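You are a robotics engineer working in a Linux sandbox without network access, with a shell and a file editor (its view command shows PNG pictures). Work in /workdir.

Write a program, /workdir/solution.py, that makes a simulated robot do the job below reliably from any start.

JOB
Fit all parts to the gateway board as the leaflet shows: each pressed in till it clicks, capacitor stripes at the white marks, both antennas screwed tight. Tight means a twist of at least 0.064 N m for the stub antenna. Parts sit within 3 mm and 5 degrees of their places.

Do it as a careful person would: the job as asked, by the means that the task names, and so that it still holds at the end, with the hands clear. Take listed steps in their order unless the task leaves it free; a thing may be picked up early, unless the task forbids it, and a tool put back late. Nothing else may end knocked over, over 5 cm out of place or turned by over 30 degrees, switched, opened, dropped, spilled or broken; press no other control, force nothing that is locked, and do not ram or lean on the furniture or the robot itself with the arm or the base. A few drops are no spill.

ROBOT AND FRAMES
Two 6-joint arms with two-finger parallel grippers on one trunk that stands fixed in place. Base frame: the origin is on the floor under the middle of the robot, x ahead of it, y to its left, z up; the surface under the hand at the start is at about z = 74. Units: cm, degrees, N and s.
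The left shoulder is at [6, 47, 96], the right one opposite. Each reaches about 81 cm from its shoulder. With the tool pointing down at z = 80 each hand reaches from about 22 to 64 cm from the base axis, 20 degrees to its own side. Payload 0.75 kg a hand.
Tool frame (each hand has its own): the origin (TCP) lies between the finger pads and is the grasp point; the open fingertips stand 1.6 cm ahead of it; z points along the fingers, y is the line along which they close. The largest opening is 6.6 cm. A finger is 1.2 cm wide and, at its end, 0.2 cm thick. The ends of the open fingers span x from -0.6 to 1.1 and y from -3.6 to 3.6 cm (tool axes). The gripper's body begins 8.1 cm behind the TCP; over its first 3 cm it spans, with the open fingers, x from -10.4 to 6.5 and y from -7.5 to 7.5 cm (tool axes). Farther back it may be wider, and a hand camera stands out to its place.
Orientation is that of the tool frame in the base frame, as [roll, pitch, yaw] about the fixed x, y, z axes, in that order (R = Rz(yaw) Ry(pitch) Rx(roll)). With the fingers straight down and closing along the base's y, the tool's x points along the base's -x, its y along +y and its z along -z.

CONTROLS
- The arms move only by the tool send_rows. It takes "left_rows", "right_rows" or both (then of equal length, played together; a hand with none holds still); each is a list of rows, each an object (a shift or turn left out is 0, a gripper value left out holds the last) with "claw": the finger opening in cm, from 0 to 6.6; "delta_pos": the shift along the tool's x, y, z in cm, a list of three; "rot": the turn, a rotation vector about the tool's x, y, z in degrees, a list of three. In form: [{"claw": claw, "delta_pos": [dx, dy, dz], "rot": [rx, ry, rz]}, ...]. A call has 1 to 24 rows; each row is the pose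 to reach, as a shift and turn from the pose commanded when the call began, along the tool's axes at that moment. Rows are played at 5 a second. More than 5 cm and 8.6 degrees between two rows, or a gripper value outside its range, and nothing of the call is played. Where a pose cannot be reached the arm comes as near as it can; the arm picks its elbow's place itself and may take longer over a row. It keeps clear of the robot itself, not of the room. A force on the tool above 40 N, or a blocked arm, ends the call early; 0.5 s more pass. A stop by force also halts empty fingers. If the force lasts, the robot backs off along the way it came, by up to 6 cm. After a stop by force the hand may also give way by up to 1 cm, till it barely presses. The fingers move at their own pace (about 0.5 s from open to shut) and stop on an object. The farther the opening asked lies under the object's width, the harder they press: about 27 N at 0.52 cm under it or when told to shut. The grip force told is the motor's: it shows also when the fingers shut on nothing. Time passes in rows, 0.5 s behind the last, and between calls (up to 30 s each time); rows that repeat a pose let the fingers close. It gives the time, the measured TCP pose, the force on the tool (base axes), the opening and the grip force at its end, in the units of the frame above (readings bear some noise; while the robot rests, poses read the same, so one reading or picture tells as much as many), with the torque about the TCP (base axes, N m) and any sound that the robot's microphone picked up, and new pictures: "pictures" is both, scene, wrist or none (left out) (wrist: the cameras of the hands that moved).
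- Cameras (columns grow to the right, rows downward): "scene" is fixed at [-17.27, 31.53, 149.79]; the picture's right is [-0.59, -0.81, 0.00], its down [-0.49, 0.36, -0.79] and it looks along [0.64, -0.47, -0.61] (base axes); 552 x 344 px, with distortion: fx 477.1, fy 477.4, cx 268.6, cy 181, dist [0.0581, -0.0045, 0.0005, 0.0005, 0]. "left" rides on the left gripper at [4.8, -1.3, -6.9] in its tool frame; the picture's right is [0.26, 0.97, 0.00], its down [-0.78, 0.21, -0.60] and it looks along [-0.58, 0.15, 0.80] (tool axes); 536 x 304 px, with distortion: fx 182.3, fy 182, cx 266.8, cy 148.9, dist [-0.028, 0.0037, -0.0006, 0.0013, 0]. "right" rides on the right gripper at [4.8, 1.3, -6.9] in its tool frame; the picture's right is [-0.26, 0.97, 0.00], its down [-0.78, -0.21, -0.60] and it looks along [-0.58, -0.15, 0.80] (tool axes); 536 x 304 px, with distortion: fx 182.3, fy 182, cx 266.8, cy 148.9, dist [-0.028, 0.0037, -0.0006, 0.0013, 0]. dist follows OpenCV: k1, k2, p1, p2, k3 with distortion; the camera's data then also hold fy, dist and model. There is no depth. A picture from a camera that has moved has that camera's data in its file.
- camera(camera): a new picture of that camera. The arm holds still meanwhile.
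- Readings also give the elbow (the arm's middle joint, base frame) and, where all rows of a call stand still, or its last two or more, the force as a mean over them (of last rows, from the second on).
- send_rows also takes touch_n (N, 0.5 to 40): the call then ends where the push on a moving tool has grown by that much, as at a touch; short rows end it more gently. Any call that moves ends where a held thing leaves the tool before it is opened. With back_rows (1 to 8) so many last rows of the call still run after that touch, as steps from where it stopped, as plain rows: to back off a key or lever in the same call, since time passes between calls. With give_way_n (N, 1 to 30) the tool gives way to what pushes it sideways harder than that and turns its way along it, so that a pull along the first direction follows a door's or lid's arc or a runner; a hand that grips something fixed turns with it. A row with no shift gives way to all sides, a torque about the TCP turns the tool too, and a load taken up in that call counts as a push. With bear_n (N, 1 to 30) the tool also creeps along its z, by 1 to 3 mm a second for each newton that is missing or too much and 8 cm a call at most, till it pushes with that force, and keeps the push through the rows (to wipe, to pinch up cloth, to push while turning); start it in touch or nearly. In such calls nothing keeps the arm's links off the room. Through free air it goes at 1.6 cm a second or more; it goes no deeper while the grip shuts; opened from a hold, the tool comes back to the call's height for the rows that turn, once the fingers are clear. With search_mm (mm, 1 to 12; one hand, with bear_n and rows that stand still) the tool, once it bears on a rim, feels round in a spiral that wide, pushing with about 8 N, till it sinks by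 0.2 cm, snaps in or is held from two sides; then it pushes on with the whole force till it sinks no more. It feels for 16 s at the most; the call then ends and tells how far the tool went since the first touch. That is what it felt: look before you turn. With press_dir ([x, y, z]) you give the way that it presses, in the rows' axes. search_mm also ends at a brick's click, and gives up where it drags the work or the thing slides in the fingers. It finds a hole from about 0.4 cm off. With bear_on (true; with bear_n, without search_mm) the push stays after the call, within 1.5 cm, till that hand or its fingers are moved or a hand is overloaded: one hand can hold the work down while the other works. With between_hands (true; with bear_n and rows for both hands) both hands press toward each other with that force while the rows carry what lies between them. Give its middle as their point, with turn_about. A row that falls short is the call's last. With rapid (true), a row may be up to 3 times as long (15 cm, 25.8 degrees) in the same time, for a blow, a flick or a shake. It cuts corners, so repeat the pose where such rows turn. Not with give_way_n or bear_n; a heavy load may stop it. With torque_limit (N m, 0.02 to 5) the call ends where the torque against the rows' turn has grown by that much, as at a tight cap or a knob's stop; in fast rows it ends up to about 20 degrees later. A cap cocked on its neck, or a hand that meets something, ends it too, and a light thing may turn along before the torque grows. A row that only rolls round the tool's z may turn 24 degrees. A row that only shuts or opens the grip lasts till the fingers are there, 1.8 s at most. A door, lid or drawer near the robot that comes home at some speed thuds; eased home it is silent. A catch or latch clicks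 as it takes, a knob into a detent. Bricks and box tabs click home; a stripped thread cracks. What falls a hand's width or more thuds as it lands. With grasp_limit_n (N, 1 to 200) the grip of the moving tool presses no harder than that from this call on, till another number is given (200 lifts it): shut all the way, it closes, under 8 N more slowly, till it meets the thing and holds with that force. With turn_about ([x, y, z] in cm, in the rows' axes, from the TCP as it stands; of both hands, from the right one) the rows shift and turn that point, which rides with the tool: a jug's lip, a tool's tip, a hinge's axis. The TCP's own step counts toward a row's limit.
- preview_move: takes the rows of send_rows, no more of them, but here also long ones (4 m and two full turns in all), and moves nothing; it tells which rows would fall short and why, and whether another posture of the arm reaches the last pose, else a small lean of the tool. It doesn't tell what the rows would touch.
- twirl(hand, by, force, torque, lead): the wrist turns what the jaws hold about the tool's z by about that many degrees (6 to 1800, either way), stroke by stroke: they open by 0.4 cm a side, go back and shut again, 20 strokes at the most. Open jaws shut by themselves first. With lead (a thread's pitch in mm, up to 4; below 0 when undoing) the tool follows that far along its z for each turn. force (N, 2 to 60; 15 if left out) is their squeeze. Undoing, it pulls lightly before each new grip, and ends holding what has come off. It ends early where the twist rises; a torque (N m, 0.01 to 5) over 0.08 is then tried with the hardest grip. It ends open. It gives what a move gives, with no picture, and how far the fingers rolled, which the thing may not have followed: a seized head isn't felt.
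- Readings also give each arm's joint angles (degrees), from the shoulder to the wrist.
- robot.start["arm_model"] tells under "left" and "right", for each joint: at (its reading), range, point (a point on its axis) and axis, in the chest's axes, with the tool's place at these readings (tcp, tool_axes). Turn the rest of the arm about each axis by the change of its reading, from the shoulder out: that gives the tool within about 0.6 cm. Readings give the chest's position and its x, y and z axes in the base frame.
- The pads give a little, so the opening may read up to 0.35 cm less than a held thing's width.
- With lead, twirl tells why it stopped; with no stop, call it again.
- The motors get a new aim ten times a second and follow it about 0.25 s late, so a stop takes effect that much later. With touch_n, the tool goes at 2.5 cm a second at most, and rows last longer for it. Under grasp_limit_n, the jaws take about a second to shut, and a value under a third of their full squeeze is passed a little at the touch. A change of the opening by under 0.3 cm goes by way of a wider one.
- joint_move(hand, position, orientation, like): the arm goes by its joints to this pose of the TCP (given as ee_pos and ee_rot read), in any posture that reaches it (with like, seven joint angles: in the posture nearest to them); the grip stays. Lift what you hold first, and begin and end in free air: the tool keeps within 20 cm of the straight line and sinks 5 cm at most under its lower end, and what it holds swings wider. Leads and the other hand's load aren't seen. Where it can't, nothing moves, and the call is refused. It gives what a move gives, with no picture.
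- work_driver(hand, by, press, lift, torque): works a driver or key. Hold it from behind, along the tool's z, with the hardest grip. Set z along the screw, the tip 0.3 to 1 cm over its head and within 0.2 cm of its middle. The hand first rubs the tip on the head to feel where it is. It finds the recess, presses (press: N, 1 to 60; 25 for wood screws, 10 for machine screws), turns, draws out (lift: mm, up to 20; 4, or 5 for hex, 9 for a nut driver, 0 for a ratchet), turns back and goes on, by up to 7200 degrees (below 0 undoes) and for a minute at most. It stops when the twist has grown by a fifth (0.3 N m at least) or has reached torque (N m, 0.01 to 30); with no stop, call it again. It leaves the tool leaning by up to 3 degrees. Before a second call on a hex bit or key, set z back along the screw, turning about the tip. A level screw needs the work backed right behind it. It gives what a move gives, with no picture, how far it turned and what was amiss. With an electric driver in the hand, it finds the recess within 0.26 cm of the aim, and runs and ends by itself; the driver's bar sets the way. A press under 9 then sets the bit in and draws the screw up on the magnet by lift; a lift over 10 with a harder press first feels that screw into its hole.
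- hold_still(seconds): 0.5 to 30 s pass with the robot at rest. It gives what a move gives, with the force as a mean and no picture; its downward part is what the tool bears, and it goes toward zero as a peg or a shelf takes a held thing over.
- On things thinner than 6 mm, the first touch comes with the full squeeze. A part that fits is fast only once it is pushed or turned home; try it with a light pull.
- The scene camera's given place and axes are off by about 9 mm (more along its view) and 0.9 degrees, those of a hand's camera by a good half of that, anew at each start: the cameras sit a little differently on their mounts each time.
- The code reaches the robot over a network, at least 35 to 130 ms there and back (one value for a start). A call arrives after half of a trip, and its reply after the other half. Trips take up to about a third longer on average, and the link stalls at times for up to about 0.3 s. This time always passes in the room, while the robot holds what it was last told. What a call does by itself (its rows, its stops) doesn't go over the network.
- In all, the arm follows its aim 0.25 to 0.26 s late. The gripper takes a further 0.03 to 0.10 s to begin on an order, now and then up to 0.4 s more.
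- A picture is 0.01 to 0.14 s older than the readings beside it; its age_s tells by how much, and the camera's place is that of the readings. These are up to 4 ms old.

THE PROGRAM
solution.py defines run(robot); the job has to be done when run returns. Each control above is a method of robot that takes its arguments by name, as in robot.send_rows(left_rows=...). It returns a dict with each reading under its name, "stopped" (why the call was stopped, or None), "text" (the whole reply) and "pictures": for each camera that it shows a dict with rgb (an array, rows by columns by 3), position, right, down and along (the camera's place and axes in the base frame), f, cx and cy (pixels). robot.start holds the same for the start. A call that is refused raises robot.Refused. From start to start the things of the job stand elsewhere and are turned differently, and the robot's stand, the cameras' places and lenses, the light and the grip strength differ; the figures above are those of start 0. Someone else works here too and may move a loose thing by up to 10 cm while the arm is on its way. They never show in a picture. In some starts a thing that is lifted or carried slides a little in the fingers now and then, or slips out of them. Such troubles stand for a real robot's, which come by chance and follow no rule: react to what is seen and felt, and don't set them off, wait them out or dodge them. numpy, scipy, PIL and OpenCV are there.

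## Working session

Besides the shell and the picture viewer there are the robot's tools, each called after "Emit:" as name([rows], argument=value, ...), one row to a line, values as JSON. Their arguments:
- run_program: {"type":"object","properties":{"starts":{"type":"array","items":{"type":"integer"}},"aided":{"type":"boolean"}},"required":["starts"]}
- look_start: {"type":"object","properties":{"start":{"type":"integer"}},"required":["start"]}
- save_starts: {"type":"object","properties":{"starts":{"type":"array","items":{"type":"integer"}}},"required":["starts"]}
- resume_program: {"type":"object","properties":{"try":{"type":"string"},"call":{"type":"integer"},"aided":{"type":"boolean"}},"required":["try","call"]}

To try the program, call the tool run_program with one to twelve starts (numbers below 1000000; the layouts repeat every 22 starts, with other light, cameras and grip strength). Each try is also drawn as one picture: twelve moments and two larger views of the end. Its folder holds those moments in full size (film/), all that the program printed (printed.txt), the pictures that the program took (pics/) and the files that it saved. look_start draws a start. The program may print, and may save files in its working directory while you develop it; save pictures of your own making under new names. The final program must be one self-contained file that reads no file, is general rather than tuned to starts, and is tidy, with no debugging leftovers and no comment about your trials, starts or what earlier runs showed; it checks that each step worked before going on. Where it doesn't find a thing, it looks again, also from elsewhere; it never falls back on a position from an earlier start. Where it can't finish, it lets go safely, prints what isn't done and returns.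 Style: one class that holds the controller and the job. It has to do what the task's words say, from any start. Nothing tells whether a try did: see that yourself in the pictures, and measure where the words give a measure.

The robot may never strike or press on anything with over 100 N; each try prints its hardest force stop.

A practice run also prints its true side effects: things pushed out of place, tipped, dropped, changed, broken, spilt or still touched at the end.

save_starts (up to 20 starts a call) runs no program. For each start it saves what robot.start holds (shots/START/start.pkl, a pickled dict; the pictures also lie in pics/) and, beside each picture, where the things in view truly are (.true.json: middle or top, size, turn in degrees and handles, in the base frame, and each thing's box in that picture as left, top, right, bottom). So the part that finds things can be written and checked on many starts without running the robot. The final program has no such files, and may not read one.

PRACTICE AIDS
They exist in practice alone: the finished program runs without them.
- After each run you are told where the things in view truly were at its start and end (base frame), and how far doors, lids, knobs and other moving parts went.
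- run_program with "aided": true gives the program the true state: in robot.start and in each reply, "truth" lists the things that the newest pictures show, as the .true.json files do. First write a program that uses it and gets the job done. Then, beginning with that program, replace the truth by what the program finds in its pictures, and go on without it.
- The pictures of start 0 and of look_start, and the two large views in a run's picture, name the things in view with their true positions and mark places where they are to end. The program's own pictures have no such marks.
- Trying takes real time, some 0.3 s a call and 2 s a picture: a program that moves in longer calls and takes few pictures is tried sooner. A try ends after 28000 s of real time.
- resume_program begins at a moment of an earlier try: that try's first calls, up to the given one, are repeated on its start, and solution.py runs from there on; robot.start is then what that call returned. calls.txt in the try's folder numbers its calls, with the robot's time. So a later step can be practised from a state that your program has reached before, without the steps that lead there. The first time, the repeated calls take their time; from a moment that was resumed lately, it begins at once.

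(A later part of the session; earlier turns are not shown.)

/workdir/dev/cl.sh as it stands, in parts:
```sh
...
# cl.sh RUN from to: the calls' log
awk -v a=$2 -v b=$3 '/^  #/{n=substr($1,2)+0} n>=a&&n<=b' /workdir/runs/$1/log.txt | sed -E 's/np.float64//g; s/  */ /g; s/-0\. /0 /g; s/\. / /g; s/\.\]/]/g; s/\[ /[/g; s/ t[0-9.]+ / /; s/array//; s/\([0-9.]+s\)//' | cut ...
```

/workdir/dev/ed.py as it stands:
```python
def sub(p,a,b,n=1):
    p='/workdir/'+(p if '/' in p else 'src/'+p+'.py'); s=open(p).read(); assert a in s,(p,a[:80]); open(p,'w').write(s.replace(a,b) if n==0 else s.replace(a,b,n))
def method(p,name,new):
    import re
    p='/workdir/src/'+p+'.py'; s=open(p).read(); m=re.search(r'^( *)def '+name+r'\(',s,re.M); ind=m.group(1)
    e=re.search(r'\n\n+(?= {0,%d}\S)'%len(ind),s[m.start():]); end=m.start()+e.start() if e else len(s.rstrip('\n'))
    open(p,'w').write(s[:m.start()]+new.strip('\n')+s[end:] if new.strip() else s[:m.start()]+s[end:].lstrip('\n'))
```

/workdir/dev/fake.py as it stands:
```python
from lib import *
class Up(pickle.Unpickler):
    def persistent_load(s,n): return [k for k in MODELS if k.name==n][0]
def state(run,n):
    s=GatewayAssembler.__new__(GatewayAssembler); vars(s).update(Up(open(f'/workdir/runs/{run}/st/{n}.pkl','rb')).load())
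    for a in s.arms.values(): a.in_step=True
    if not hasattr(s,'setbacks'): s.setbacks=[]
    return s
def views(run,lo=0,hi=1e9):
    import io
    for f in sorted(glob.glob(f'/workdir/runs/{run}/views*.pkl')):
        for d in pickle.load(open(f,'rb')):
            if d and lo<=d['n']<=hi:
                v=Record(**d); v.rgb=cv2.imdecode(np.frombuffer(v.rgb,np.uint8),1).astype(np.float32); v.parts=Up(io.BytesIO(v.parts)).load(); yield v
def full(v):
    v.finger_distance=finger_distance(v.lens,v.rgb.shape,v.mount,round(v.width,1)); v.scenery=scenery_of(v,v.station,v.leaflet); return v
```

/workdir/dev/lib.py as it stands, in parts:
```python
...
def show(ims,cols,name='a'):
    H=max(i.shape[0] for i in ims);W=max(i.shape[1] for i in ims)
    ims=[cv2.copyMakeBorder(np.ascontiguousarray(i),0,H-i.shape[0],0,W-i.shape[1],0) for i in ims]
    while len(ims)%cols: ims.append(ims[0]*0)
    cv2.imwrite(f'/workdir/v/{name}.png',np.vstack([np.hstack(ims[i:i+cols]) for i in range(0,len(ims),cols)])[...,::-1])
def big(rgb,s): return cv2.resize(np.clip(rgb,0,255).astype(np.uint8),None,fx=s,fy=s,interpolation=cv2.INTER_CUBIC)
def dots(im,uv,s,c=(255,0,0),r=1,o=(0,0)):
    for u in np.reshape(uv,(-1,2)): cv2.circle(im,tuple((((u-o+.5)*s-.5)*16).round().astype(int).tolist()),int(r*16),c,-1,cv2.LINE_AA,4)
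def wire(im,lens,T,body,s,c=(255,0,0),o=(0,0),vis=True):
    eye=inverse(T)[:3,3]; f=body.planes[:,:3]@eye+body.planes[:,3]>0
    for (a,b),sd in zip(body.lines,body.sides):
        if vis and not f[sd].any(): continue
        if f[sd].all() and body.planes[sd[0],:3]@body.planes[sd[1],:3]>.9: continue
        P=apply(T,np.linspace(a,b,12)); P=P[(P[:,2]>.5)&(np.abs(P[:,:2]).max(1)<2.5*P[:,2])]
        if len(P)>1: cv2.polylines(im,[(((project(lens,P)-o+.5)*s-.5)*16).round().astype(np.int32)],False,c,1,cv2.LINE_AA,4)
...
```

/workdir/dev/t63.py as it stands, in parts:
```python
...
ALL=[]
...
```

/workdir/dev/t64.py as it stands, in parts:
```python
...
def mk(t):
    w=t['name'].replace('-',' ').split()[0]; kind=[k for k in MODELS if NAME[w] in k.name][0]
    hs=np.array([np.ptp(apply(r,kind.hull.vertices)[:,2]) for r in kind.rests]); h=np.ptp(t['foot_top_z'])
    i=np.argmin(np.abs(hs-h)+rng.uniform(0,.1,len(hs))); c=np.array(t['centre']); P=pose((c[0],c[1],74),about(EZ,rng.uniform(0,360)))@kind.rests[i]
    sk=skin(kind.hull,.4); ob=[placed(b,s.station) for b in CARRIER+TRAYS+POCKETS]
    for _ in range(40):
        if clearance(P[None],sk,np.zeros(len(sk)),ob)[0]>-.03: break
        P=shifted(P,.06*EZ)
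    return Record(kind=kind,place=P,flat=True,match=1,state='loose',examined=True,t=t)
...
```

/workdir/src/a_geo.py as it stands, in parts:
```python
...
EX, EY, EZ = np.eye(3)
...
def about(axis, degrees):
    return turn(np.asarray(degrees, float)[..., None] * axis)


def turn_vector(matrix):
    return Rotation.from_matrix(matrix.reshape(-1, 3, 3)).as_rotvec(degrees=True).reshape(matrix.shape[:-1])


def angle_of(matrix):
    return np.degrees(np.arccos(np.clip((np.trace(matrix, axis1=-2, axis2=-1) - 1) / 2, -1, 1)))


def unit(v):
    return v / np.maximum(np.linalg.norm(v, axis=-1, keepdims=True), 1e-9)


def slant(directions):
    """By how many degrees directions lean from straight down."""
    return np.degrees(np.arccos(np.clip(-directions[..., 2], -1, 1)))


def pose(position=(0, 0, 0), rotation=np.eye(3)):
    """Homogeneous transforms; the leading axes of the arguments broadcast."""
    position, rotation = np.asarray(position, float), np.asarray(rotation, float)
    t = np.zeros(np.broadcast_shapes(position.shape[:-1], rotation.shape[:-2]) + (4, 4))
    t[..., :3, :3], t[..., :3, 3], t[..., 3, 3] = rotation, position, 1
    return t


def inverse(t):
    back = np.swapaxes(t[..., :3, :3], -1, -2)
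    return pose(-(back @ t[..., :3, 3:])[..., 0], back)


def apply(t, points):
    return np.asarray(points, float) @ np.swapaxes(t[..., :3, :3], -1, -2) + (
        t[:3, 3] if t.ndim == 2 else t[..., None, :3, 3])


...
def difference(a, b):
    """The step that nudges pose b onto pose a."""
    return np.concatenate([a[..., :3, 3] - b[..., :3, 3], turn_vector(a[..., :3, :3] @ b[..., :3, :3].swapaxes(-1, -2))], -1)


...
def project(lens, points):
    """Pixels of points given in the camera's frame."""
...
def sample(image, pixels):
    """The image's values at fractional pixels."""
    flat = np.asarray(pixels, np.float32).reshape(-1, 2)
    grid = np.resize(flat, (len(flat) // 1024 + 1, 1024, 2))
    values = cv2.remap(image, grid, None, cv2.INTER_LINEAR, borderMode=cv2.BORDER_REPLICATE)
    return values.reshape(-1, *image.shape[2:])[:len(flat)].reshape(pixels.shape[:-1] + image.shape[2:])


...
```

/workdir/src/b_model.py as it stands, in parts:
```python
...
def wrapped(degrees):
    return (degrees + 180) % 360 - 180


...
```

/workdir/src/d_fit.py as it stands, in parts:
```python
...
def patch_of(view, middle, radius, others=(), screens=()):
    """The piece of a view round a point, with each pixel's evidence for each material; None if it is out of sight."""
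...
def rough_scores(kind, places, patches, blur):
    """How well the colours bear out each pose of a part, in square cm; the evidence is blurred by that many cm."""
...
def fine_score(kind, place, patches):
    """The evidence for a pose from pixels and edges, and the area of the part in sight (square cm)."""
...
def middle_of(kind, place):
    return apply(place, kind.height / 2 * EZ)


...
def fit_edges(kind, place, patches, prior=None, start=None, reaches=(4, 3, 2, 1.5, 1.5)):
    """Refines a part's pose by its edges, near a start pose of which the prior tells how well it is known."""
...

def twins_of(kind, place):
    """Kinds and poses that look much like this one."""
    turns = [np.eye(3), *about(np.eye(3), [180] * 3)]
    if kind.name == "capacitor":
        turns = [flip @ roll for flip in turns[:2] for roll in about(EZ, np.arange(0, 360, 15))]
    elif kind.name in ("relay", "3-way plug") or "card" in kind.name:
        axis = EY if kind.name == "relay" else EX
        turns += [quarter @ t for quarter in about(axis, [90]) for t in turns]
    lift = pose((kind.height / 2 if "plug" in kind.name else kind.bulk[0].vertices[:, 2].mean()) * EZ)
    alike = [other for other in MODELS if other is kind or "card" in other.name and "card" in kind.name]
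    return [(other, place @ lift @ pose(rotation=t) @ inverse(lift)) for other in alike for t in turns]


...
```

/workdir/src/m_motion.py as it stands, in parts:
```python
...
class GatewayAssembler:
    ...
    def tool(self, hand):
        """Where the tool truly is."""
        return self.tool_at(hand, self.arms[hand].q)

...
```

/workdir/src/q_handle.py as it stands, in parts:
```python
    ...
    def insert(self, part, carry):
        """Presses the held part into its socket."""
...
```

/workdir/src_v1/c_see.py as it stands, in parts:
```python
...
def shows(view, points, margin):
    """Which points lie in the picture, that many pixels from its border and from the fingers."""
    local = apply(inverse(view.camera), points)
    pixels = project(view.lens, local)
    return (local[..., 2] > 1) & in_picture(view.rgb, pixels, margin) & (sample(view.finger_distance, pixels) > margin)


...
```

```bash
cd /workdir/dev; python - <<'E'
from t63 import *
import collections
D=collections.defaultdict(list)
for t in ALL: D[t['name']].append(t['tilt'])
for k,v in D.items(): print(k,len(v),dict(zip((0,5,20,45,70,110,160),np.histogram(v,[0,5,20,45,70,110,160,181])[0].tolist())))
E
grep -h "PERCEIVE" ../runs/018*/log.txt | tr ';' '\n' | grep -E "can |heat" | grep " ex" | sed -E 's/\[[^]]*\] up/up/' | head -30
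```

```text
medium shield can 20 {0: 18, 5: 2, 20: 0, 45: 0, 70: 0, 110: 0, 160: 0}
small shield can 20 {0: 18, 5: 2, 20: 0, 45: 0, 70: 0, 110: 0, 160: 0}
long shield can 20 {0: 18, 5: 2, 20: 0, 45: 0, 70: 0, 110: 0, 160: 0}
heat sink 40 {0: 35, 5: 5, 20: 0, 45: 0, 70: 0, 110: 0, 160: 0}
blade fuse 40 {0: 0, 5: 0, 20: 0, 45: 0, 70: 38, 110: 2, 160: 0}
three-way terminal plug 20 {0: 19, 5: 0, 20: 0, 45: 1, 70: 0, 110: 0, 160: 0}
four-way terminal plug 20 {0: 18, 5: 1, 20: 0, 45: 0, 70: 1, 110: 0, 160: 0}
five-way terminal plug 20 {0: 18, 5: 1, 20: 0, 45: 0, 70: 1, 110: 0, 160: 0}
plug-in relay 60 {0: 52, 5: 2, 20: 0, 45: 0, 70: 6, 110: 0, 160: 0}
capacitor 40 {0: 2, 5: 3, 20: 0, 45: 2, 70: 33, 110: 0, 160: 0}
radio card 20 {0: 0, 5: 0, 20: 0, 45: 0, 70: 20, 110: 0, 160: 0}
PERCEIVE small can up[0.18 0.01 0.98] m1.33 ex lean
 long can up[ 0.15 -0.18  0.97] m0.49 ex lean
PERCEIVE long can up[-0.  0.  1.] m1.31 ex
PERCEIVE medium can up[0.   0.01 1.  ] m1.26 ex (3.5s)
 small can up[-0.96  0.22  0.2 ] m0.32 ex lean
```

```bash
cd /workdir/dev; python - <<'E'
from ed import *
sub('dev/t64.py',"np.argmin(np.abs(hs-h)+","np.argmin(np.abs(slant(-kind.rests[:,2,:3])-t['tilt'])/30+np.abs(hs-h)+")
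E
(python t64.py 1 0 > o0.txt 2>&1 &  python t64.py 1 1 > o1.txt 2>&1; wait); cat o0.txt o1.txt
```

```text
0 red fuse r64 [ 2. 17. -2.] z0.6 0.2s 0.9s cost 8.2 lean 23 cant -3 y[-0.11 -0.1   0.99]
0 orange radio card r61 [ 11. -34.  -2.] z0.5 1.7s 0.8s cost 1.0 lean 11 cant 3 y[-0.06  1.    0.06]
6 red fuse r58 [ 5. 17. -2.] z0.0 0.3s 0.7s cost 8.5 lean 2 cant -0 y[-0.01  0.05 -1.  ]
8 orange radio card r62 [ 16. -39.  -2.] z0.0 0.2s 0.8s cost 1.6 lean 32 cant 0 y[-0.   -0.97 -0.25]
10 long can r71 [13. 19. -2.] z0.0 0.1s 0.9s cost 2.7 lean 46 cant 1 y[-0.91 -0.42  0.01]
10 red fuse r69 [16. 10. -2.] z0.0 0.2s 1.0s cost 12.3 lean 32 cant 0 y[-0.96  0.02 -0.27]
14 red fuse r42 [  1. -33.  -2.] z1.5 0.5s 0.6s cost 5.6 lean 4 cant 4 y[-0.1   0.02  0.99]
16 red fuse r63 [ 23. -39.  -2.] z0.0 0.0s 0.5s cost 10.6 lean 15 cant -0 y[ 0.15 -0.05  0.99]
[152   8] 1.7238954216241837 [111  44   4   1]
1 long can r70 [13. 34. -2.] z0.0 1.4s 0.9s cost 0.7 lean 51 cant -0 y[-1.   -0.06 -0.  ]
5 long can r72 [17. 23. -2.] z0.0 0.1s 0.5s cost 0.7 lean 52 cant -0 y[-1.   -0.05 -0.  ]
5 red fuse r25 [-25. -28.  -2.] z0.0 0.4s 0.5s cost 8.5 lean 2 cant -0 y[-0.   -0.06  1.  ]
13 long can r68 [14.  3. -2.] z0.0 0.1s 0.6s cost 1.7 lean 37 cant 0 y[-0.23  0.97  0.01]
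15 red fuse r62 [ 19. -32.  -2.] z0.0 0.0s 0.6s cost 9.3 lean 7 cant 0 y[-0.1  -0.05  0.99]
17 red fuse r54 [-9. 25. -2.] z0.0 0.6s 1.6s cost 8.5 lean 2 cant -0 y[ 0.01 -0.06  1.  ]
17 relay r70 [14. 26. -2.] z0.0 0.1s 0.8s cost 3.4 lean 40 cant 0 y[-0.  0. -1.]
19 red fuse r64 [19. 10. -2.] z0.0 0.0s 0.9s cost 10.6 lean 26 cant -0 y[ 0.97 -0.01  0.23]
[152   8] 1.9689906805753707 [101  48   9   2]
```

```bash
cd /workdir; grep -h -E "^(FEEL_IN|PRESS_HOME)" runs/018*/log.txt | sed -E 's/  */ /g; s/\([0-9.]+s\)//' | cut -c1-110; n=$(grep -n "FEEL_IN capacitor" runs/018_start2/log.txt | head -1 | cut -d: -f1); sed -n "$((n-14)),$((n+12))p" runs/018_start2/log.txt | sed -E 's/np.float64//g; s/  */ /g; s/-0\. /0 /g; s/\. / /g' | cut -c1-170
```

```text
FEEL_IN red fuse True off [-0.04 -0.04 0.27 -0.99 -0.09 0.85] depth 0.65 
PRESS_HOME red fuse True off [-0.09 -0.06 -0.03 -1.52 -0.44 1.22] 
FEEL_IN 3-way plug True off [-0.15 0.06 0.58 -0.3 0.07 0.42] depth 0.90 
PRESS_HOME 3-way plug True off [-0.22 -0.02 0.05 -0.5 0.09 0.55] 
FEEL_IN 5-way plug False off [-0.24 -0.31 0.87 -1.21 0.84 0.45] depth 0.90 
FEEL_IN 5-way plug True off [-0.1 0.01 0.51 -0.18 0.14 0.3 ] depth 0.90 
PRESS_HOME 5-way plug True off [-0.2 -0.04 -0.03 -0.53 0.68 0.22] 
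FEEL_IN relay False off [-0.03 0.04 0.8 -0.57 -0.37 -0.26] depth 0.80 
FEEL_IN relay True off [-0.04 -0.09 0.26 0.18 0.02 -0.56] depth 0.80 
PRESS_HOME relay True off [-0.09 -0.07 -0.05 0.19 0.03 -0.54] 
FEEL_IN antenna True off [ 0.07 0.01 0.27 -0.08 0.12 0.02] depth 0.70 
PRESS_HOME antenna True off [ 0.06 -0.01 0.01 -0.08 0.02 -0.08] 
FEEL_IN 3-way plug True off [-0.1 0.04 0.47 -0.29 -0.26 0.31] depth 0.90 
PRESS_HOME 3-way plug True off [-0.16 -0.08 -0.15 -0.39 -0.26 0.51] 
FEEL_IN 4-way plug False off [ 0.02 -0.22 1.5 -2.02 -0.42 1.16] depth 0.90 
FEEL_IN 4-way plug False off [ 0.06 -0.15 1.5 -1.63 -0.67 1.3 ] depth 0.90 
FEEL_IN 4-way plug False off [ 0.04 -0.26 1.46 -1.37 -0.01 0.7 ] depth 0.90 
FEEL_IN 5-way plug True off [-0.18 0.01 0.54 -0.14 0.04 0.45] depth 0.90 
PRESS_HOME 5-way plug True off [-0.22 -0.01 0.08 -0.07 0.34 0.09] 
FEEL_IN 4-way plug True off [-0.06 -0.03 0.54 -0.07 0.08 0.09] depth 0.90 
PRESS_HOME 4-way plug True off [-0.08 -0.04 -0.22 -0.18 0.38 -0.01] 
FEEL_IN relay True off [-0.05 0.05 0.48 -0.11 -0.04 -0.6 ] depth 0.80 
PRESS_HOME relay True off [-0.11 0.09 -0.07 -0.21 0.26 -0.81] 
FEEL_IN relay True off [-0.04 -0.02 0.48 -0.22 -0.01 -0.76] depth 0.80 
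PRESS_HOME relay True off [-0.06 -0.03 0.06 -0.32 0.19 -0.76] 
FEEL_IN relay True off [-0.02 -0.02 0.38 -0.24 0.16 -0.14] depth 0.80 
PRESS_HOME relay True off [-0.01 -0.01 -0.06 -0.15 0.36 -0.33] 
FEEL_IN capacitor False off [ 0.15 0.16 0.41 0.12 1.68 -1.94] depth 0.55 
FEEL_IN capacitor False off [ 0.17 0.09 0.4 0.1 2.54 -2.23] depth 0.55 
FEEL_IN capacitor False off [ 0.14 0.11 0.42 0.7 2.46 -1.79] depth 0.55 
FEEL_IN relay True off [ 0.04 0.01 0.46 -0.38 -0.05 -0.02] depth 0.80 
PRESS_HOME relay True off [-0.01 0.01 -0.05 -0.69 0.15 0.13] 
FEEL_IN relay True off [-0.02 0.08 0.47 -0.25 0.02 0.07] depth 0.80 
PRESS_HOME relay True off [-0.04 0.09 -0.1 -0.46 0.32 0.06] 
FEEL_IN relay True off [-0.1 -0.05 0.51 -0.12 0.74 -0. ] depth 0.80 
PRESS_HOME relay True off [-0.06 -0.02 -0.01 -0.03 0.83 -0.12] 
FEEL_IN capacitor True off [ 0.18 -0.04 0.14 0.44 0.26 0. ] depth 0.55 
PRESS_HOME capacitor False off [ 0.52 0.09 0.08 -2.82 -2.33 2.79] 
FEEL_IN capacitor True off [ 0.01 0.01 0.17 -0.13 -0.19 -0.15] depth 0.55 
PRESS_HOME capacitor True off [ 0.1 0.02 -0.44 -0.35 -0.43 0.26] 
FEEL_IN capacitor True off [-0. -0.09 0.21 -0.38 -0.07 0.05] depth 0.55 
PRESS_HOME capacitor False off [-0.07 -0.08 -0.54 -0.05 -0.49 0.09] 
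FEEL_IN capacitor True off [ 0.1 -0.01 0.16 0.27 -0.11 0.03] depth 0.55 
PRESS_HOME capacitor False off [-0.05 -0.08 -0.76 0.21 0.02 -0.02] 
FEEL_IN capacitor True off [ 0.04 0.05 0.1 0.34 0.15 -0.05] depth 0.55 
PRESS_HOME capacitor False off [-0.27 -0.11 -0.76 0.02 0.64 -0.09] 
FEEL_IN capacitor True off [-0.04 -0.03 0.09 0.01 -0.1 0.06] depth 0.55 
PRESS_HOME capacitor False off [-0.07 -0.07 -0.16 1.26 0. -1.38] 
FEEL_IN capacitor True off [ 0.1 0.01 0.2 0.51 -0.38 -0.08] depth 0.55 
PRESS_HOME capacitor False off [ 0.04 -0.05 -0.18 1.66 0.18 -1.77] 
FEEL_IN capacitor True off [ 0.11 -0.04 0.24 0.12 -0.36 -0.17] depth 0.55 
PRESS_HOME capacitor False off [-0.09 -0.1 -0.22 0.9 0.84 -2.1 ] 
FEEL_IN capacitor True off [ 0.01 0.04 0.25 -0.78 -0.54 0.4 ] depth 0.55 
PRESS_HOME capacitor True off [ 0.05 -0.16 -0.58 -2.83 -1.67 1.94] 
FEEL_IN antenna True off [-0.39 -0.07 0.34 -1.98 0.15 1.05] depth 0.70 
PRESS_HOME antenna True off [-0.1 -0.24 -0.01 -1.99 -0.44 0.88] 
 #292 t637.2 travel/go_over r* [ 0.05 12.06 1.15] rv [-0.3 -0.4 0.1] F [1 0 4.] w 2.05 27.3 
REFIT ((0.64), (0.68), array([ 0.01, 0.07, -0.03, 0.78, 0.16, 0 ])) 
SIGHT_SOCKET seat [ 0.04 11.93 -0.5 ] fix [ 0.04 0.03 0 -0.01 -0.13 -0.1 ] part-seat [ 0.01 0.12 1.65 -0.29 -0.28 0.25] (0.2s)
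 #293 t638.5 creep/insert r* [ 0.01 11.87 0.35] rv [-0.4 -0.1 0.1] F [-5 -1 5.] w 2.05 26.9 
REFIT ((0.52), (0.55), array([ 0.02, 0.07, -0.03, 0.97, 0.07, 0 ])) 
SIGHT_SOCKET seat [ 0.01 11.94 -0.51] fix [ 0.01 0.04 -0.01 -0.16 -0.07 -0.08] part-seat [0 -0.07 0.86 -0.24 -0.05 0.2 ] (0.3s)
 #294 t639.6 creep/line_up r* [ 0.02 11.86 0.33] rv [-0.4 0 0.1] F [-4 -2 -1.] w 2.05 27.4 
 #295 t640.4 creep/line_up r* [ 0.03 11.86 0.34] rv [-0.4 0 0 ] F [-4 -1 -2.] w 2.05 27.4 
 #296 t641.3 creep/feel_in r* [ 0.25 12 -0.09] rv [0 -0.3 -0.2] F [-9 -3 10.] w 2.05 27.0 
 #297 t642.3 bear/feel_in r* [ 0.23 12 -0.09] rv [ 0.1 0.2 -0.6] F [-3 0 10.] w 2.05 27.5 
 #298 t645.1 bear/feel_in r* [ 0.17 11.98 -0.09] rv [ 0 1 -1.] F [-2 -2 10.] w 2.05 27.3 
 #299 t647.8 bear/feel_in r* [ 0.05 12.06 -0.09] rv [ 0 1.4 -1.1] F [-1 0 10.] w 2.05 26.9 
 #300 t650.6 bear/feel_in r* [ 0.07 12.05 -0.09] rv [0 1.6 -1.6] F [ 1 1 14.] w 2.05 27.1 
 #301 t653.4 bear/feel_in r* [ 0.16 12.1 -0.1 ] rv [0 1.6 -2 ] F [-1 -1 11.] w 2.05 27.0 
FEEL_IN capacitor False off [ 0.15 0.16 0.41 0.12 1.68 -1.94] depth 0.55 (0.1s)
 #302 t654.1 rest/insert r* [ 0.2 12.1 -0.09] rv [-0.1 1.8 -2.2] F [ 2 0 0.] w 2.05 27.9 
 #303 t655.4 lift/insert r* [ 0.31 12 1.13] rv [-0.4 1.7 -2.4] F [ 5 2 -6.] w 2.05 27.4 
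REFIT ((0.59), (0.64), array([ 0.02, 0.1 , -0.04, 1.35, -0.04, -0.03])) 
SIGHT_SOCKET seat [ 0.02 11.92 -0.53] fix [ 0.02 0.02 -0.03 -0.01 -0.04 0.03] part-seat [ 0.29 0.08 1.66 -0.41 1.74 -2.39] (0.2s)
 #304 t656.5 creep/insert r* [ 0.29 11.99 0.36] rv [-0.5 -0.2 0 ] F [1 1 3.] w 2.05 27.5 
REFIT ((0.45), (0.51), array([ 0.02, 0.08, -0.03, 1.82, 0 , 0 ])) 
SIGHT_SOCKET seat [ 0.05 11.96 -0.52] fix [ 0.04 0.06 -0.02 -0.1 -0.14 -0.03] part-seat [ 0.25 0.03 0.87 -0.4 -0.05 -0.02] (0.2s)
 #305 t657.6 creep/line_up r* [ 0.07 11.88 0.28] rv [-0.8 0.5 0 ] F [-6 -2 -1.] w 2.05 27.1 
 #306 t658.3 creep/line_up r* [ 0.11 11.91 0.32] rv [-0.8 0.5 0.1] F [-2 -1 -0.] w 2.05 27.5 
 #307 t659.3 creep/feel_in r* [ 0.36 12.04 -0.1 ] rv [-0.2 -0.4 -0.5] F [2 2 5.] w 2.05 27.5 
 #308 t660.2 bear/feel_in r* [ 0.22 11.99 -0.11] rv [-0.3 0.6 -0.9] F [-4 0 9.] w 2.05 27.1 
 #309 t663.0 bear/feel_in r* [ 0.12 12.05 -0.11] rv [-0.2 1.3 -1.3] F [-2 1 7.] w 2.05 27.2 
```

```bash
cd /workdir/dev; cat > t65.py <<'E'
from fake import *
import sys
for run in sys.argv[1:]:
  for v in views(run):
    if not(v.tag.startswith('view_of/lift/pick') or 'lift/pick' in v.tag or 'go_over/insert' in v.tag): continue
    P=[p for p in v.parts if p.state=='held']
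    if not P: continue
    p=P[0]; full(v); kind=p.kind; place=v.tool@p.in_hand
    if kind.name=='capacitor': place=place@pose((0,0,0))
    pt=[patch_of(v,middle_of(kind,place),3.2)]
    def ref(k,pl):
        ax=np.kron(np.eye(2),v.tool[:3,:3]); pr=ax@np.diag(1/np.square([.15,.08,.15,.7,2,.7]))@ax.T
        if k.cylinder:
            o=np.eye(3)-np.outer(pl[:3,2],pl[:3,2]); pr[3:,3:]=o@pr[3:,3:]@o+np.eye(3)/50
        f=fit_edges(k,pl,pt,pr)[0]; return fine_score(k,f,pt),f
    (s0,m0),f0=ref(kind,place)
    tw=[(k,pl) for k,pl in twins_of(kind,f0) if (k is not kind or angle_of(pl[:3,:3]@kind.symmetry@f0[:3,:3].T).min()>40) and (k.cylinder or abs((pl[:3,:3].T@v.tool[:3,1])@(f0[:3,:3].T@v.tool[:3,1]))>.9)]
    tw.sort(key=lambda t:-rough_scores(t[0],t[1][None],pt,0)[0])
    R=[(ref(k,pl)[0][0],k.name[:6],turn_vector(f0[:3,:3].T@pl[:3,:3]).round()) for k,pl in tw[:4]]
    b=max(R,key=lambda r:r[0]) if R else (0,'',0)
    print(run[-1],v.n,kind.name[:9],'L' if 'lift' in v.tag else 'G','%.2f %.2f'%(s0/m0,(b[0]-s0)/m0),b[2],(inverse(v.tool)[:3,:3]@difference(f0@pose(kind.height/2*EZ),place@pose(kind.height/2*EZ)).reshape(2,3).T).T.ravel().round(2))
E
python t65.py 018_start0 018_start2 018_start3 018_start4 | sed -E 's/  */ /g; s/\. / /g'
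```

```text
0 85 red fuse L 0.93 -0.33 [ 0 180 -0.] [-0.05 -0.01 0.05 0.06 -0.19 -0.1 ]
0 101 red fuse L 0.03 -0.48 [180 0 -0.] [-0.07 -0.03 0.07 -0.03 0.47 0.11]
0 103 red fuse G 0.36 -0.05 [180 0 0.] [-0.05 0.02 0.02 -0.1 0.37 0.09]
0 219 3-way plu L 1.40 0.03 [ -0 0 180.] [ 0.02 0.09 0.03 0.46 -0.29 -0.26]
0 221 3-way plu G 0.45 -0.17 [ 0 0 180.] [ 0.09 0.07 -0.06 -0.44 1.05 0.31]
0 243 5-way plu L 1.12 -0.16 [ 0 0 180.] [-0.03 -0.02 -0.03 -0.07 0.71 -0.07]
0 245 5-way plu G 0.32 0.05 [ 0 0 180.] [ 0.13 0.06 -0.14 -0.55 3.79 -0 ]
0 386 relay L 1.15 -0.70 [ 0 180 0.] [-0.01 0.01 0.07 0.22 -1.6 -0.42]
0 387 relay G 1.09 -0.63 [ 0 180 0.] [-0.05 -0.04 -0.04 0.01 -1.73 -0.01]
2 59 3-way plu L 1.43 -0.42 [ 0 0 180.] [-0.01 -0.01 0.09 -0.06 -1.23 0.14]
2 60 3-way plu G 0.44 -0.22 [180 0 0.] [-0.01 -0.01 0.01 0.03 -0.41 -0.01]
2 85 4-way plu L 1.27 0.18 [ 0 0 180.] [-0.09 0.05 0.12 0.61 0.12 -0.13]
2 87 4-way plu G 0.32 0.05 [ -0 0 180.] [ 0.04 0.06 -0.13 0.03 0.24 -0.07]
2 136 5-way plu L 0.99 0.05 [ 0 0 180.] [-0.08 0.01 0.01 -0.15 -1.87 0.2 ]
2 138 5-way plu G 0.27 -0.26 [ 0 -0 180.] [ 0.1 0 -0.08 -0.05 0.05 0.24]
2 161 4-way plu L 1.54 -0.51 [ -0 -0 180.] [-0.08 -0.03 0.14 -0.22 -1.35 0.03]
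2 162 4-way plu G 0.49 -0.26 [ -0 0 180.] [ 0.01 0.01 -0.04 0.08 0.03 -0.27]
2 185 relay L 1.12 -0.69 [180 0 -0.] [-0.01 -0.01 0.13 -0.2 -2.06 0.23]
2 201 relay L 1.08 -0.64 [ 0 180 0.] [-0 0.02 0.01 0.11 -0.86 -0.14]
2 203 relay G 1.10 -0.65 [ 0 180 -0.] [-0 -0.03 -0.11 0.1 -0.63 -0.05]
2 225 relay L 1.08 -0.67 [180 0 0.] [-0.05 0.01 0.12 0.06 -1.81 0.03]
2 226 relay G 1.11 -0.64 [180 -0 0.] [ 0 -0 -0.1 0.11 0.28 -0.06]
2 251 relay L 1.11 -0.57 [180 0 0.] [-0.06 0 0.08 0.02 -1.72 -0.09]
2 267 relay L 1.12 -0.69 [180 -0 0.] [-0.1 0 0.1 0.05 -2.31 -0.04]
2 268 relay G 1.13 -0.71 [180 0 0.] [ 0.01 0.01 -0.04 -0.07 -0.72 0.16]
2 290 capacitor L 0.74 0.05 [ -0 -0 -165.] [ 0.05 -0.01 -0.05 2.46 -0.8 2.27]
2 292 capacitor G 0.72 0.04 [ 0 -0 -60.] [ 0.11 0.04 -0.16 3.84 -0.9 4.07]
2 346 capacitor L 0.83 0.03 [ 0 0 60.] [ 0.1 -0.02 -0.06 2.21 -0.14 1.1 ]
2 364 capacitor L 0.87 0.14 [-0 0 75.] [ 0.12 0 -0.09 -0.51 -0.38 0.15]
2 384 capacitor L 0.80 0.01 [-0 0 90.] [-0.08 0.01 0 -0.33 0.47 -0 ]
2 466 capacitor L 0.58 0.06 [ 0 -0 165.] [ 0.03 0.06 0.04 -0.63 -0.28 0.13]
3 55 relay L 1.15 -0.70 [180 0 0.] [ 0.07 0.01 0.07 0.01 1.16 -0.11]
3 56 relay G 1.14 -0.75 [180 0 -0.] [ 0.02 0.03 -0.11 0.03 -0.59 0.11]
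3 77 relay L 1.14 -0.65 [ -0 180 0.] [-0.09 -0.03 0.07 -0.12 -0.19 0.14]
3 78 relay G 1.05 -0.58 [ 0 180 -0.] [ 0.08 0.04 -0.02 -0.19 0.41 0.26]
3 97 relay L 1.14 -0.60 [ 0 180 0.] [-0.05 0.03 -0.04 -0.05 -1.31 -0.04]
3 113 relay L 1.17 -0.67 [180 0 0.] [-0.08 -0.02 0.05 -0.03 -1.16 -0.02]
3 114 relay G 1.10 -0.61 [180 -0 -0.] [ 0.02 0.06 -0.06 -0.05 -1.44 0.19]
3 139 capacitor L 0.88 -0.22 [180 -0 -0.] [-0.09 0.01 -0.12 4.22 -3.88 -0.13]
3 153 capacitor L 0.70 -0.31 [-0 0 45.] [ 0.06 0.02 -0.28 0.47 0.7 -0.29]
3 155 capacitor G 0.53 -0.27 [-0 -0 45.] [ 0.17 0.02 -0.26 -0.04 0.4 0.34]
3 277 orange ra L 1.15 -0.01 [0 0 0.] [-0.03 0.03 0.05 0.3 -0.81 -0.33]
3 295 orange ra L 1.23 -0.05 [0 0 0.] [-0 0.02 0.01 0.25 -0.93 -0.18]
3 314 orange ra L 1.27 -0.04 [0 0 0.] [ 0.02 0.03 0.01 0.15 -0.93 0.17]
3 331 orange ra L 1.21 -0.04 [0 0 0.] [-0.04 0.02 -0 0 -1.17 0.11]
3 348 orange ra L 1.15 -0.04 [0 0 0.] [ 0 0.02 0.09 0.13 5.17 -0.07]
3 364 orange ra L 1.31 -0.05 [0 0 0.] [ 0.09 0.02 -0.02 0.47 -0.59 -0.53]
4 62 capacitor L 0.92 -0.09 [ 0 0 -90.] [ 0.07 -0.01 -0.07 -0.27 -0.28 0 ]
4 63 capacitor G 0.65 -0.05 [ 0 0 -120.] [ 0.17 0.02 -0.24 0.18 -0.43 -0.4 ]
4 120 capacitor L 0.85 -0.00 [ 0 0 180.] [ 0.08 0 -0.11 -3.1 -0.18 0.16]
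4 142 capacitor L 0.67 0.06 [ 69 -166 0.] [ 0.22 -0.05 -0.21 0.27 -1.66 0.92]
4 168 capacitor L 0.74 0.16 [178 -23 -0.] [-0.07 0.07 -0.07 -0.42 -1.44 0.04]
4 170 capacitor G 0.49 0.12 [178 -23 -0.] [ 0.04 -0.05 -0.08 1.56 -0.98 1.57]
4 223 capacitor L 0.57 0.02 [ -0 0 -135.] [ 0.07 0.03 -0.11 1.75 1.16 -1.35]
4 225 capacitor G 0.44 0.00 [ -0 0 -135.] [ 0.15 0.01 -0.25 1.65 0.25 -1.09]
4 247 capacitor L 0.72 -0.03 [ 0 -0 -135.] [ 0.07 -0.01 -0.02 0.08 0.21 -0.06]
4 263 capacitor L 0.99 0.02 [ -0 0 120.] [-0.03 0 -0.02 0.17 0.09 0.19]
4 369 capacitor L -0.58 0.80 [ 69 -166 0.] [-0.04 0.05 0.06 -1.39 -0.06 -1.13]
4 389 capacitor L -0.89 0.26 [ 23 -178 0.] [ 0.01 -0.06 -0.02 -0.26 0.14 -0.46]
4 406 capacitor L -0.59 0.74 [ 110 -143 -0.] [-0.05 -0.03 0.05 -2.39 -0.21 -2.25]
4 425 capacitor L -0.54 0.74 [ 90 -156 0.] [ 0.21 0.04 0.02 -0.55 0.6 -0.31]
4 442 capacitor L -0.55 0.75 [ 90 -156 -0.] [ 0.03 -0.05 0.23 -1.29 1.04 -1.22]
4 458 capacitor L -0.56 0.72 [-90 156 0.] [0.1 0.03 0.15 0.14 0.71 0.25]
4 474 capacitor L -0.60 0.58 [ 69 -166 -0.] [-0 -0.04 0.07 -2.2 -0.2 -2.16]
4 488 capacitor L -0.58 0.76 [ 90 -156 -0.] [0.11 0.01 0.13 0.56 0.57 0.68]
```

```bash
cd /workdir/dev; cat t59.py; cat > t66.py <<'E'
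from fake import *
from t59 import over
import sys
ims=[]
for arg in sys.argv[2:]:
  run,ns=arg.split(':'); ns=[int(x) for x in ns.split(',')]
  for v in views(run):
    if v.n in ns:
        P=[p for p in v.parts if p.state=='held'] or [min((p for p in v.parts if sys.argv[1] in p.kind.name),key=lambda p:np.linalg.norm(p.place[:3,3]-v.tool[:3,3]))]
        p=P[0]; pl=v.tool@p.in_hand if p.state=='held' else p.place
        c=apply(inverse(v.camera),middle_of(p.kind,pl)); u=project(v.lens,c); h=int(2.6*182/c[2]); o=np.maximum(u.astype(int)-h,0); sc=260/(2*h)
        im=big(v.rgb[o[1]:o[1]+2*h,o[0]:o[0]+2*h],sc); 
        if p.kind.name=='capacitor':
            dots(im,project(v.lens,apply(inverse(v.camera)@pl,[(-1.07*np.cos(a),1.07*np.sin(a),z) for a in(-.42,.42) for z in(.6,3.57)])),sc,(255,0,0),2,o)
            dots(im,project(v.lens,apply(inverse(v.camera)@pl,[(-.5,0,0),(.5,0,0)])),sc,(255,255,0),2,o)
        else: wire(im,v.lens,inverse(v.camera)@pl,p.kind.bulk[0],sc,o=o)
        cv2.putText(im,f'{run[-2:]} {v.n}',(4,16),0,.5,(255,0,255),2); ims.append(im)
show(ims,6)
E
python t66.py capac 018_start2:290,292,346,364,384,466 018_start3:139,153,155 018_start4:62,63,120,142,168,170,223,225,247
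```

```text
from fake import *
import sys
# overlay of the nearest part's model, zoomed: t59.py RUN n1,n2 kindword
def over(v,kind,place,S=7,R=45):
    c=project(v.lens,apply(inverse(v.camera),middle_of(kind,place))).astype(int); o=np.maximum(c-R,0)
    im=big(v.rgb[o[1]:o[1]+2*R,o[0]:o[0]+2*R]**.75*4,S)
    e=kind.edges; eye=inverse(place)@v.camera; f=(unit(eye[:3,3]-e.points)[:,None]*e.normals).sum(-1)
    k=np.nonzero((f.prod(1)<0)|((f.min(1)>0)&(e.normals.prod(1).sum(1)<.5)))[0]
    k=k[first_piece(kind.pieces,eye[:3,3],e.points[k]-eye[:3,3])[1]>.997]
    dots(im,project(v.lens,apply(inverse(eye),e.points[k])),S,(255,0,0),1.3,o); cv2.putText(im,str(v.n),(4,16),0,.55,(255,255,0),2); return im
if __name__=='__main__':
  ims=[]
  for run,ns in zip(sys.argv[2::2],sys.argv[3::2]):
    ns=[int(x) for x in ns.split(',')]
    for v in views(run,min(ns),max(ns)):
      if v.n in ns:
        P=[p for p in v.parts if sys.argv[1] in p.kind.name]
        for p in P:
            if p.state=='held': p.place=v.tool@p.in_hand
        p=min(P,key=lambda p:np.linalg.norm(p.place[:3,3]-v.tool[:3,3])); ims.append(over(v,p.kind,p.place))
  show(ims,3)
```

View /workdir/v/a.png

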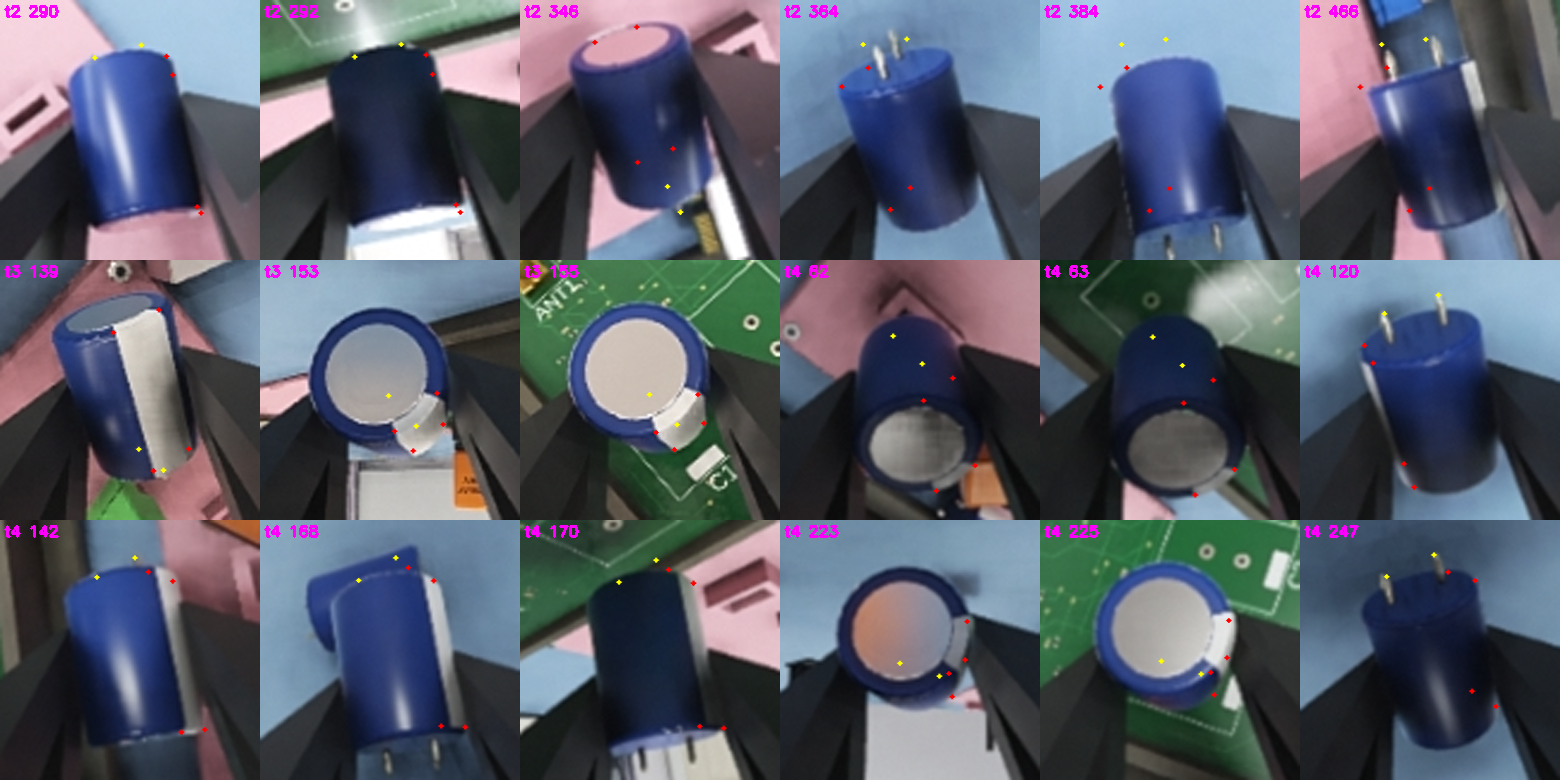

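```bash
cd /workdir; python - <<'E'
import sys; sys.path.insert(0,'dev')
from ed import *
sub('d_fit','''def twins_of(''','''def stripe_aligned(place, patches):
    """A capacitor's pose, rolled till its stripe lies where the sleeve is least blue, and how clearly the stripe shows."""
    angles = np.arange(0, 360, 3)
    outward = about(EZ, angles) @ -EX
    rim = outward[:, None] * np.linspace(0.78, 1.06, 6)[:, None] + 3.57 * EZ
    side = 1.07 * outward[:, None] + np.outer(np.linspace(1.0, 3.2, 6), EZ)
    total, weight = np.full(len(angles), 0.03), np.full(len(angles), 0.1)
    for patch in patches:
        local = inverse(patch.camera) @ place
        blue = (patch.rgb[..., 2] - patch.rgb[..., 0]) / (patch.rgb[..., 2] + 8)
        for points, normals, worth in ((rim, EZ, 1.0), (side, outward, 0.7)):
            pixels = project(patch.lens, apply(local, points))
            free = sample(patch.free.astype(np.float32), pixels) > 0.99
            facing = (unit(inverse(local)[:3, 3] - points.mean(1)) * normals).sum(1)
            trust = worth * np.clip(2.5 * (facing - 0.2), 0, 1) * (free.mean(1) > 0.6)
            total += trust * np.clip((0.42 - np.where(free, sample(blue, pixels), 0).max(1)) / 0.25, 0, 1)
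            weight += trust
    apart = np.abs(wrapped(angles[:, None] - angles))
    shape = np.where(apart < 24, 1 / 15, np.where(apart < 42, -0.5 / 12, 0))
    scores = shape @ (total / weight)
    return place @ pose(rotation=about(EZ, angles[scores.argmax()])), scores.max()


def twins_of(''')
E
cd dev; cat > t67.py <<'E'
from fake import *
import sys
def tile(v,kind,pl,txt):
    c=apply(inverse(v.camera),middle_of(kind,pl)); u=project(v.lens,c); h=int(2.6*182/c[2]); o=np.maximum(u.astype(int)-h,0); sc=220/(2*h)
    im=big(v.rgb[o[1]:o[1]+2*h,o[0]:o[0]+2*h]**.8*3,sc)
    dots(im,project(v.lens,apply(inverse(v.camera)@pl,[(-1.07*np.cos(a),1.07*np.sin(a),z) for a in(-.42,.42) for z in(3.57,)])),sc,(255,0,0),2.5,o)
    dots(im,project(v.lens,apply(inverse(v.camera)@pl,[(-.5,0,0),(.5,0,0)])),sc,(255,255,0),2,o)
    cv2.putText(im,txt,(4,16),0,.5,(255,0,255),2); return im
if __name__=='__main__':
 ims=[]
 for arg in sys.argv[1:]:
  run,ns=arg.split(':'); ns=[int(x) for x in ns.split(',')]
  for v in views(run):
    if v.n in ns:
        p=[p for p in v.parts if p.state=='held'][0]; pl=v.tool@p.in_hand; k=p.kind; full(v); pt=[patch_of(v,middle_of(k,pl),3.2)]
        ax=np.kron(np.eye(2),v.tool[:3,:3]); pr=ax@np.diag(1/np.square([.2,.08,.2,.7,2,.7]))@ax.T; R=[]
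        for f in (pl,pl@pose(4.17*EZ,about(EX,180))):
            f=fit_edges(k,f,pt,pr)[0]; f,c=stripe_aligned(f,pt); f=fit_edges(k,f,pt,pr,reaches=(2,1.5))[0]; f,c=stripe_aligned(f,pt); s,m=fine_score(k,f,pt); R.append((s/m,c,f))
        b=max(R,key=lambda r:r[0]); ims.append(tile(v,k,b[2],f'{v.n} {R[0][0]:.2f} {R[1][0]:.2f} c{b[1]:.2f}'))
 show(ims,7)
E
python t67.py 018_start2:290,292,346,364,384,466 018_start3:139,153,155 018_start4:62,63,120,142,168,170,223,225,247,263,369,389
```

```text
(no output)
```

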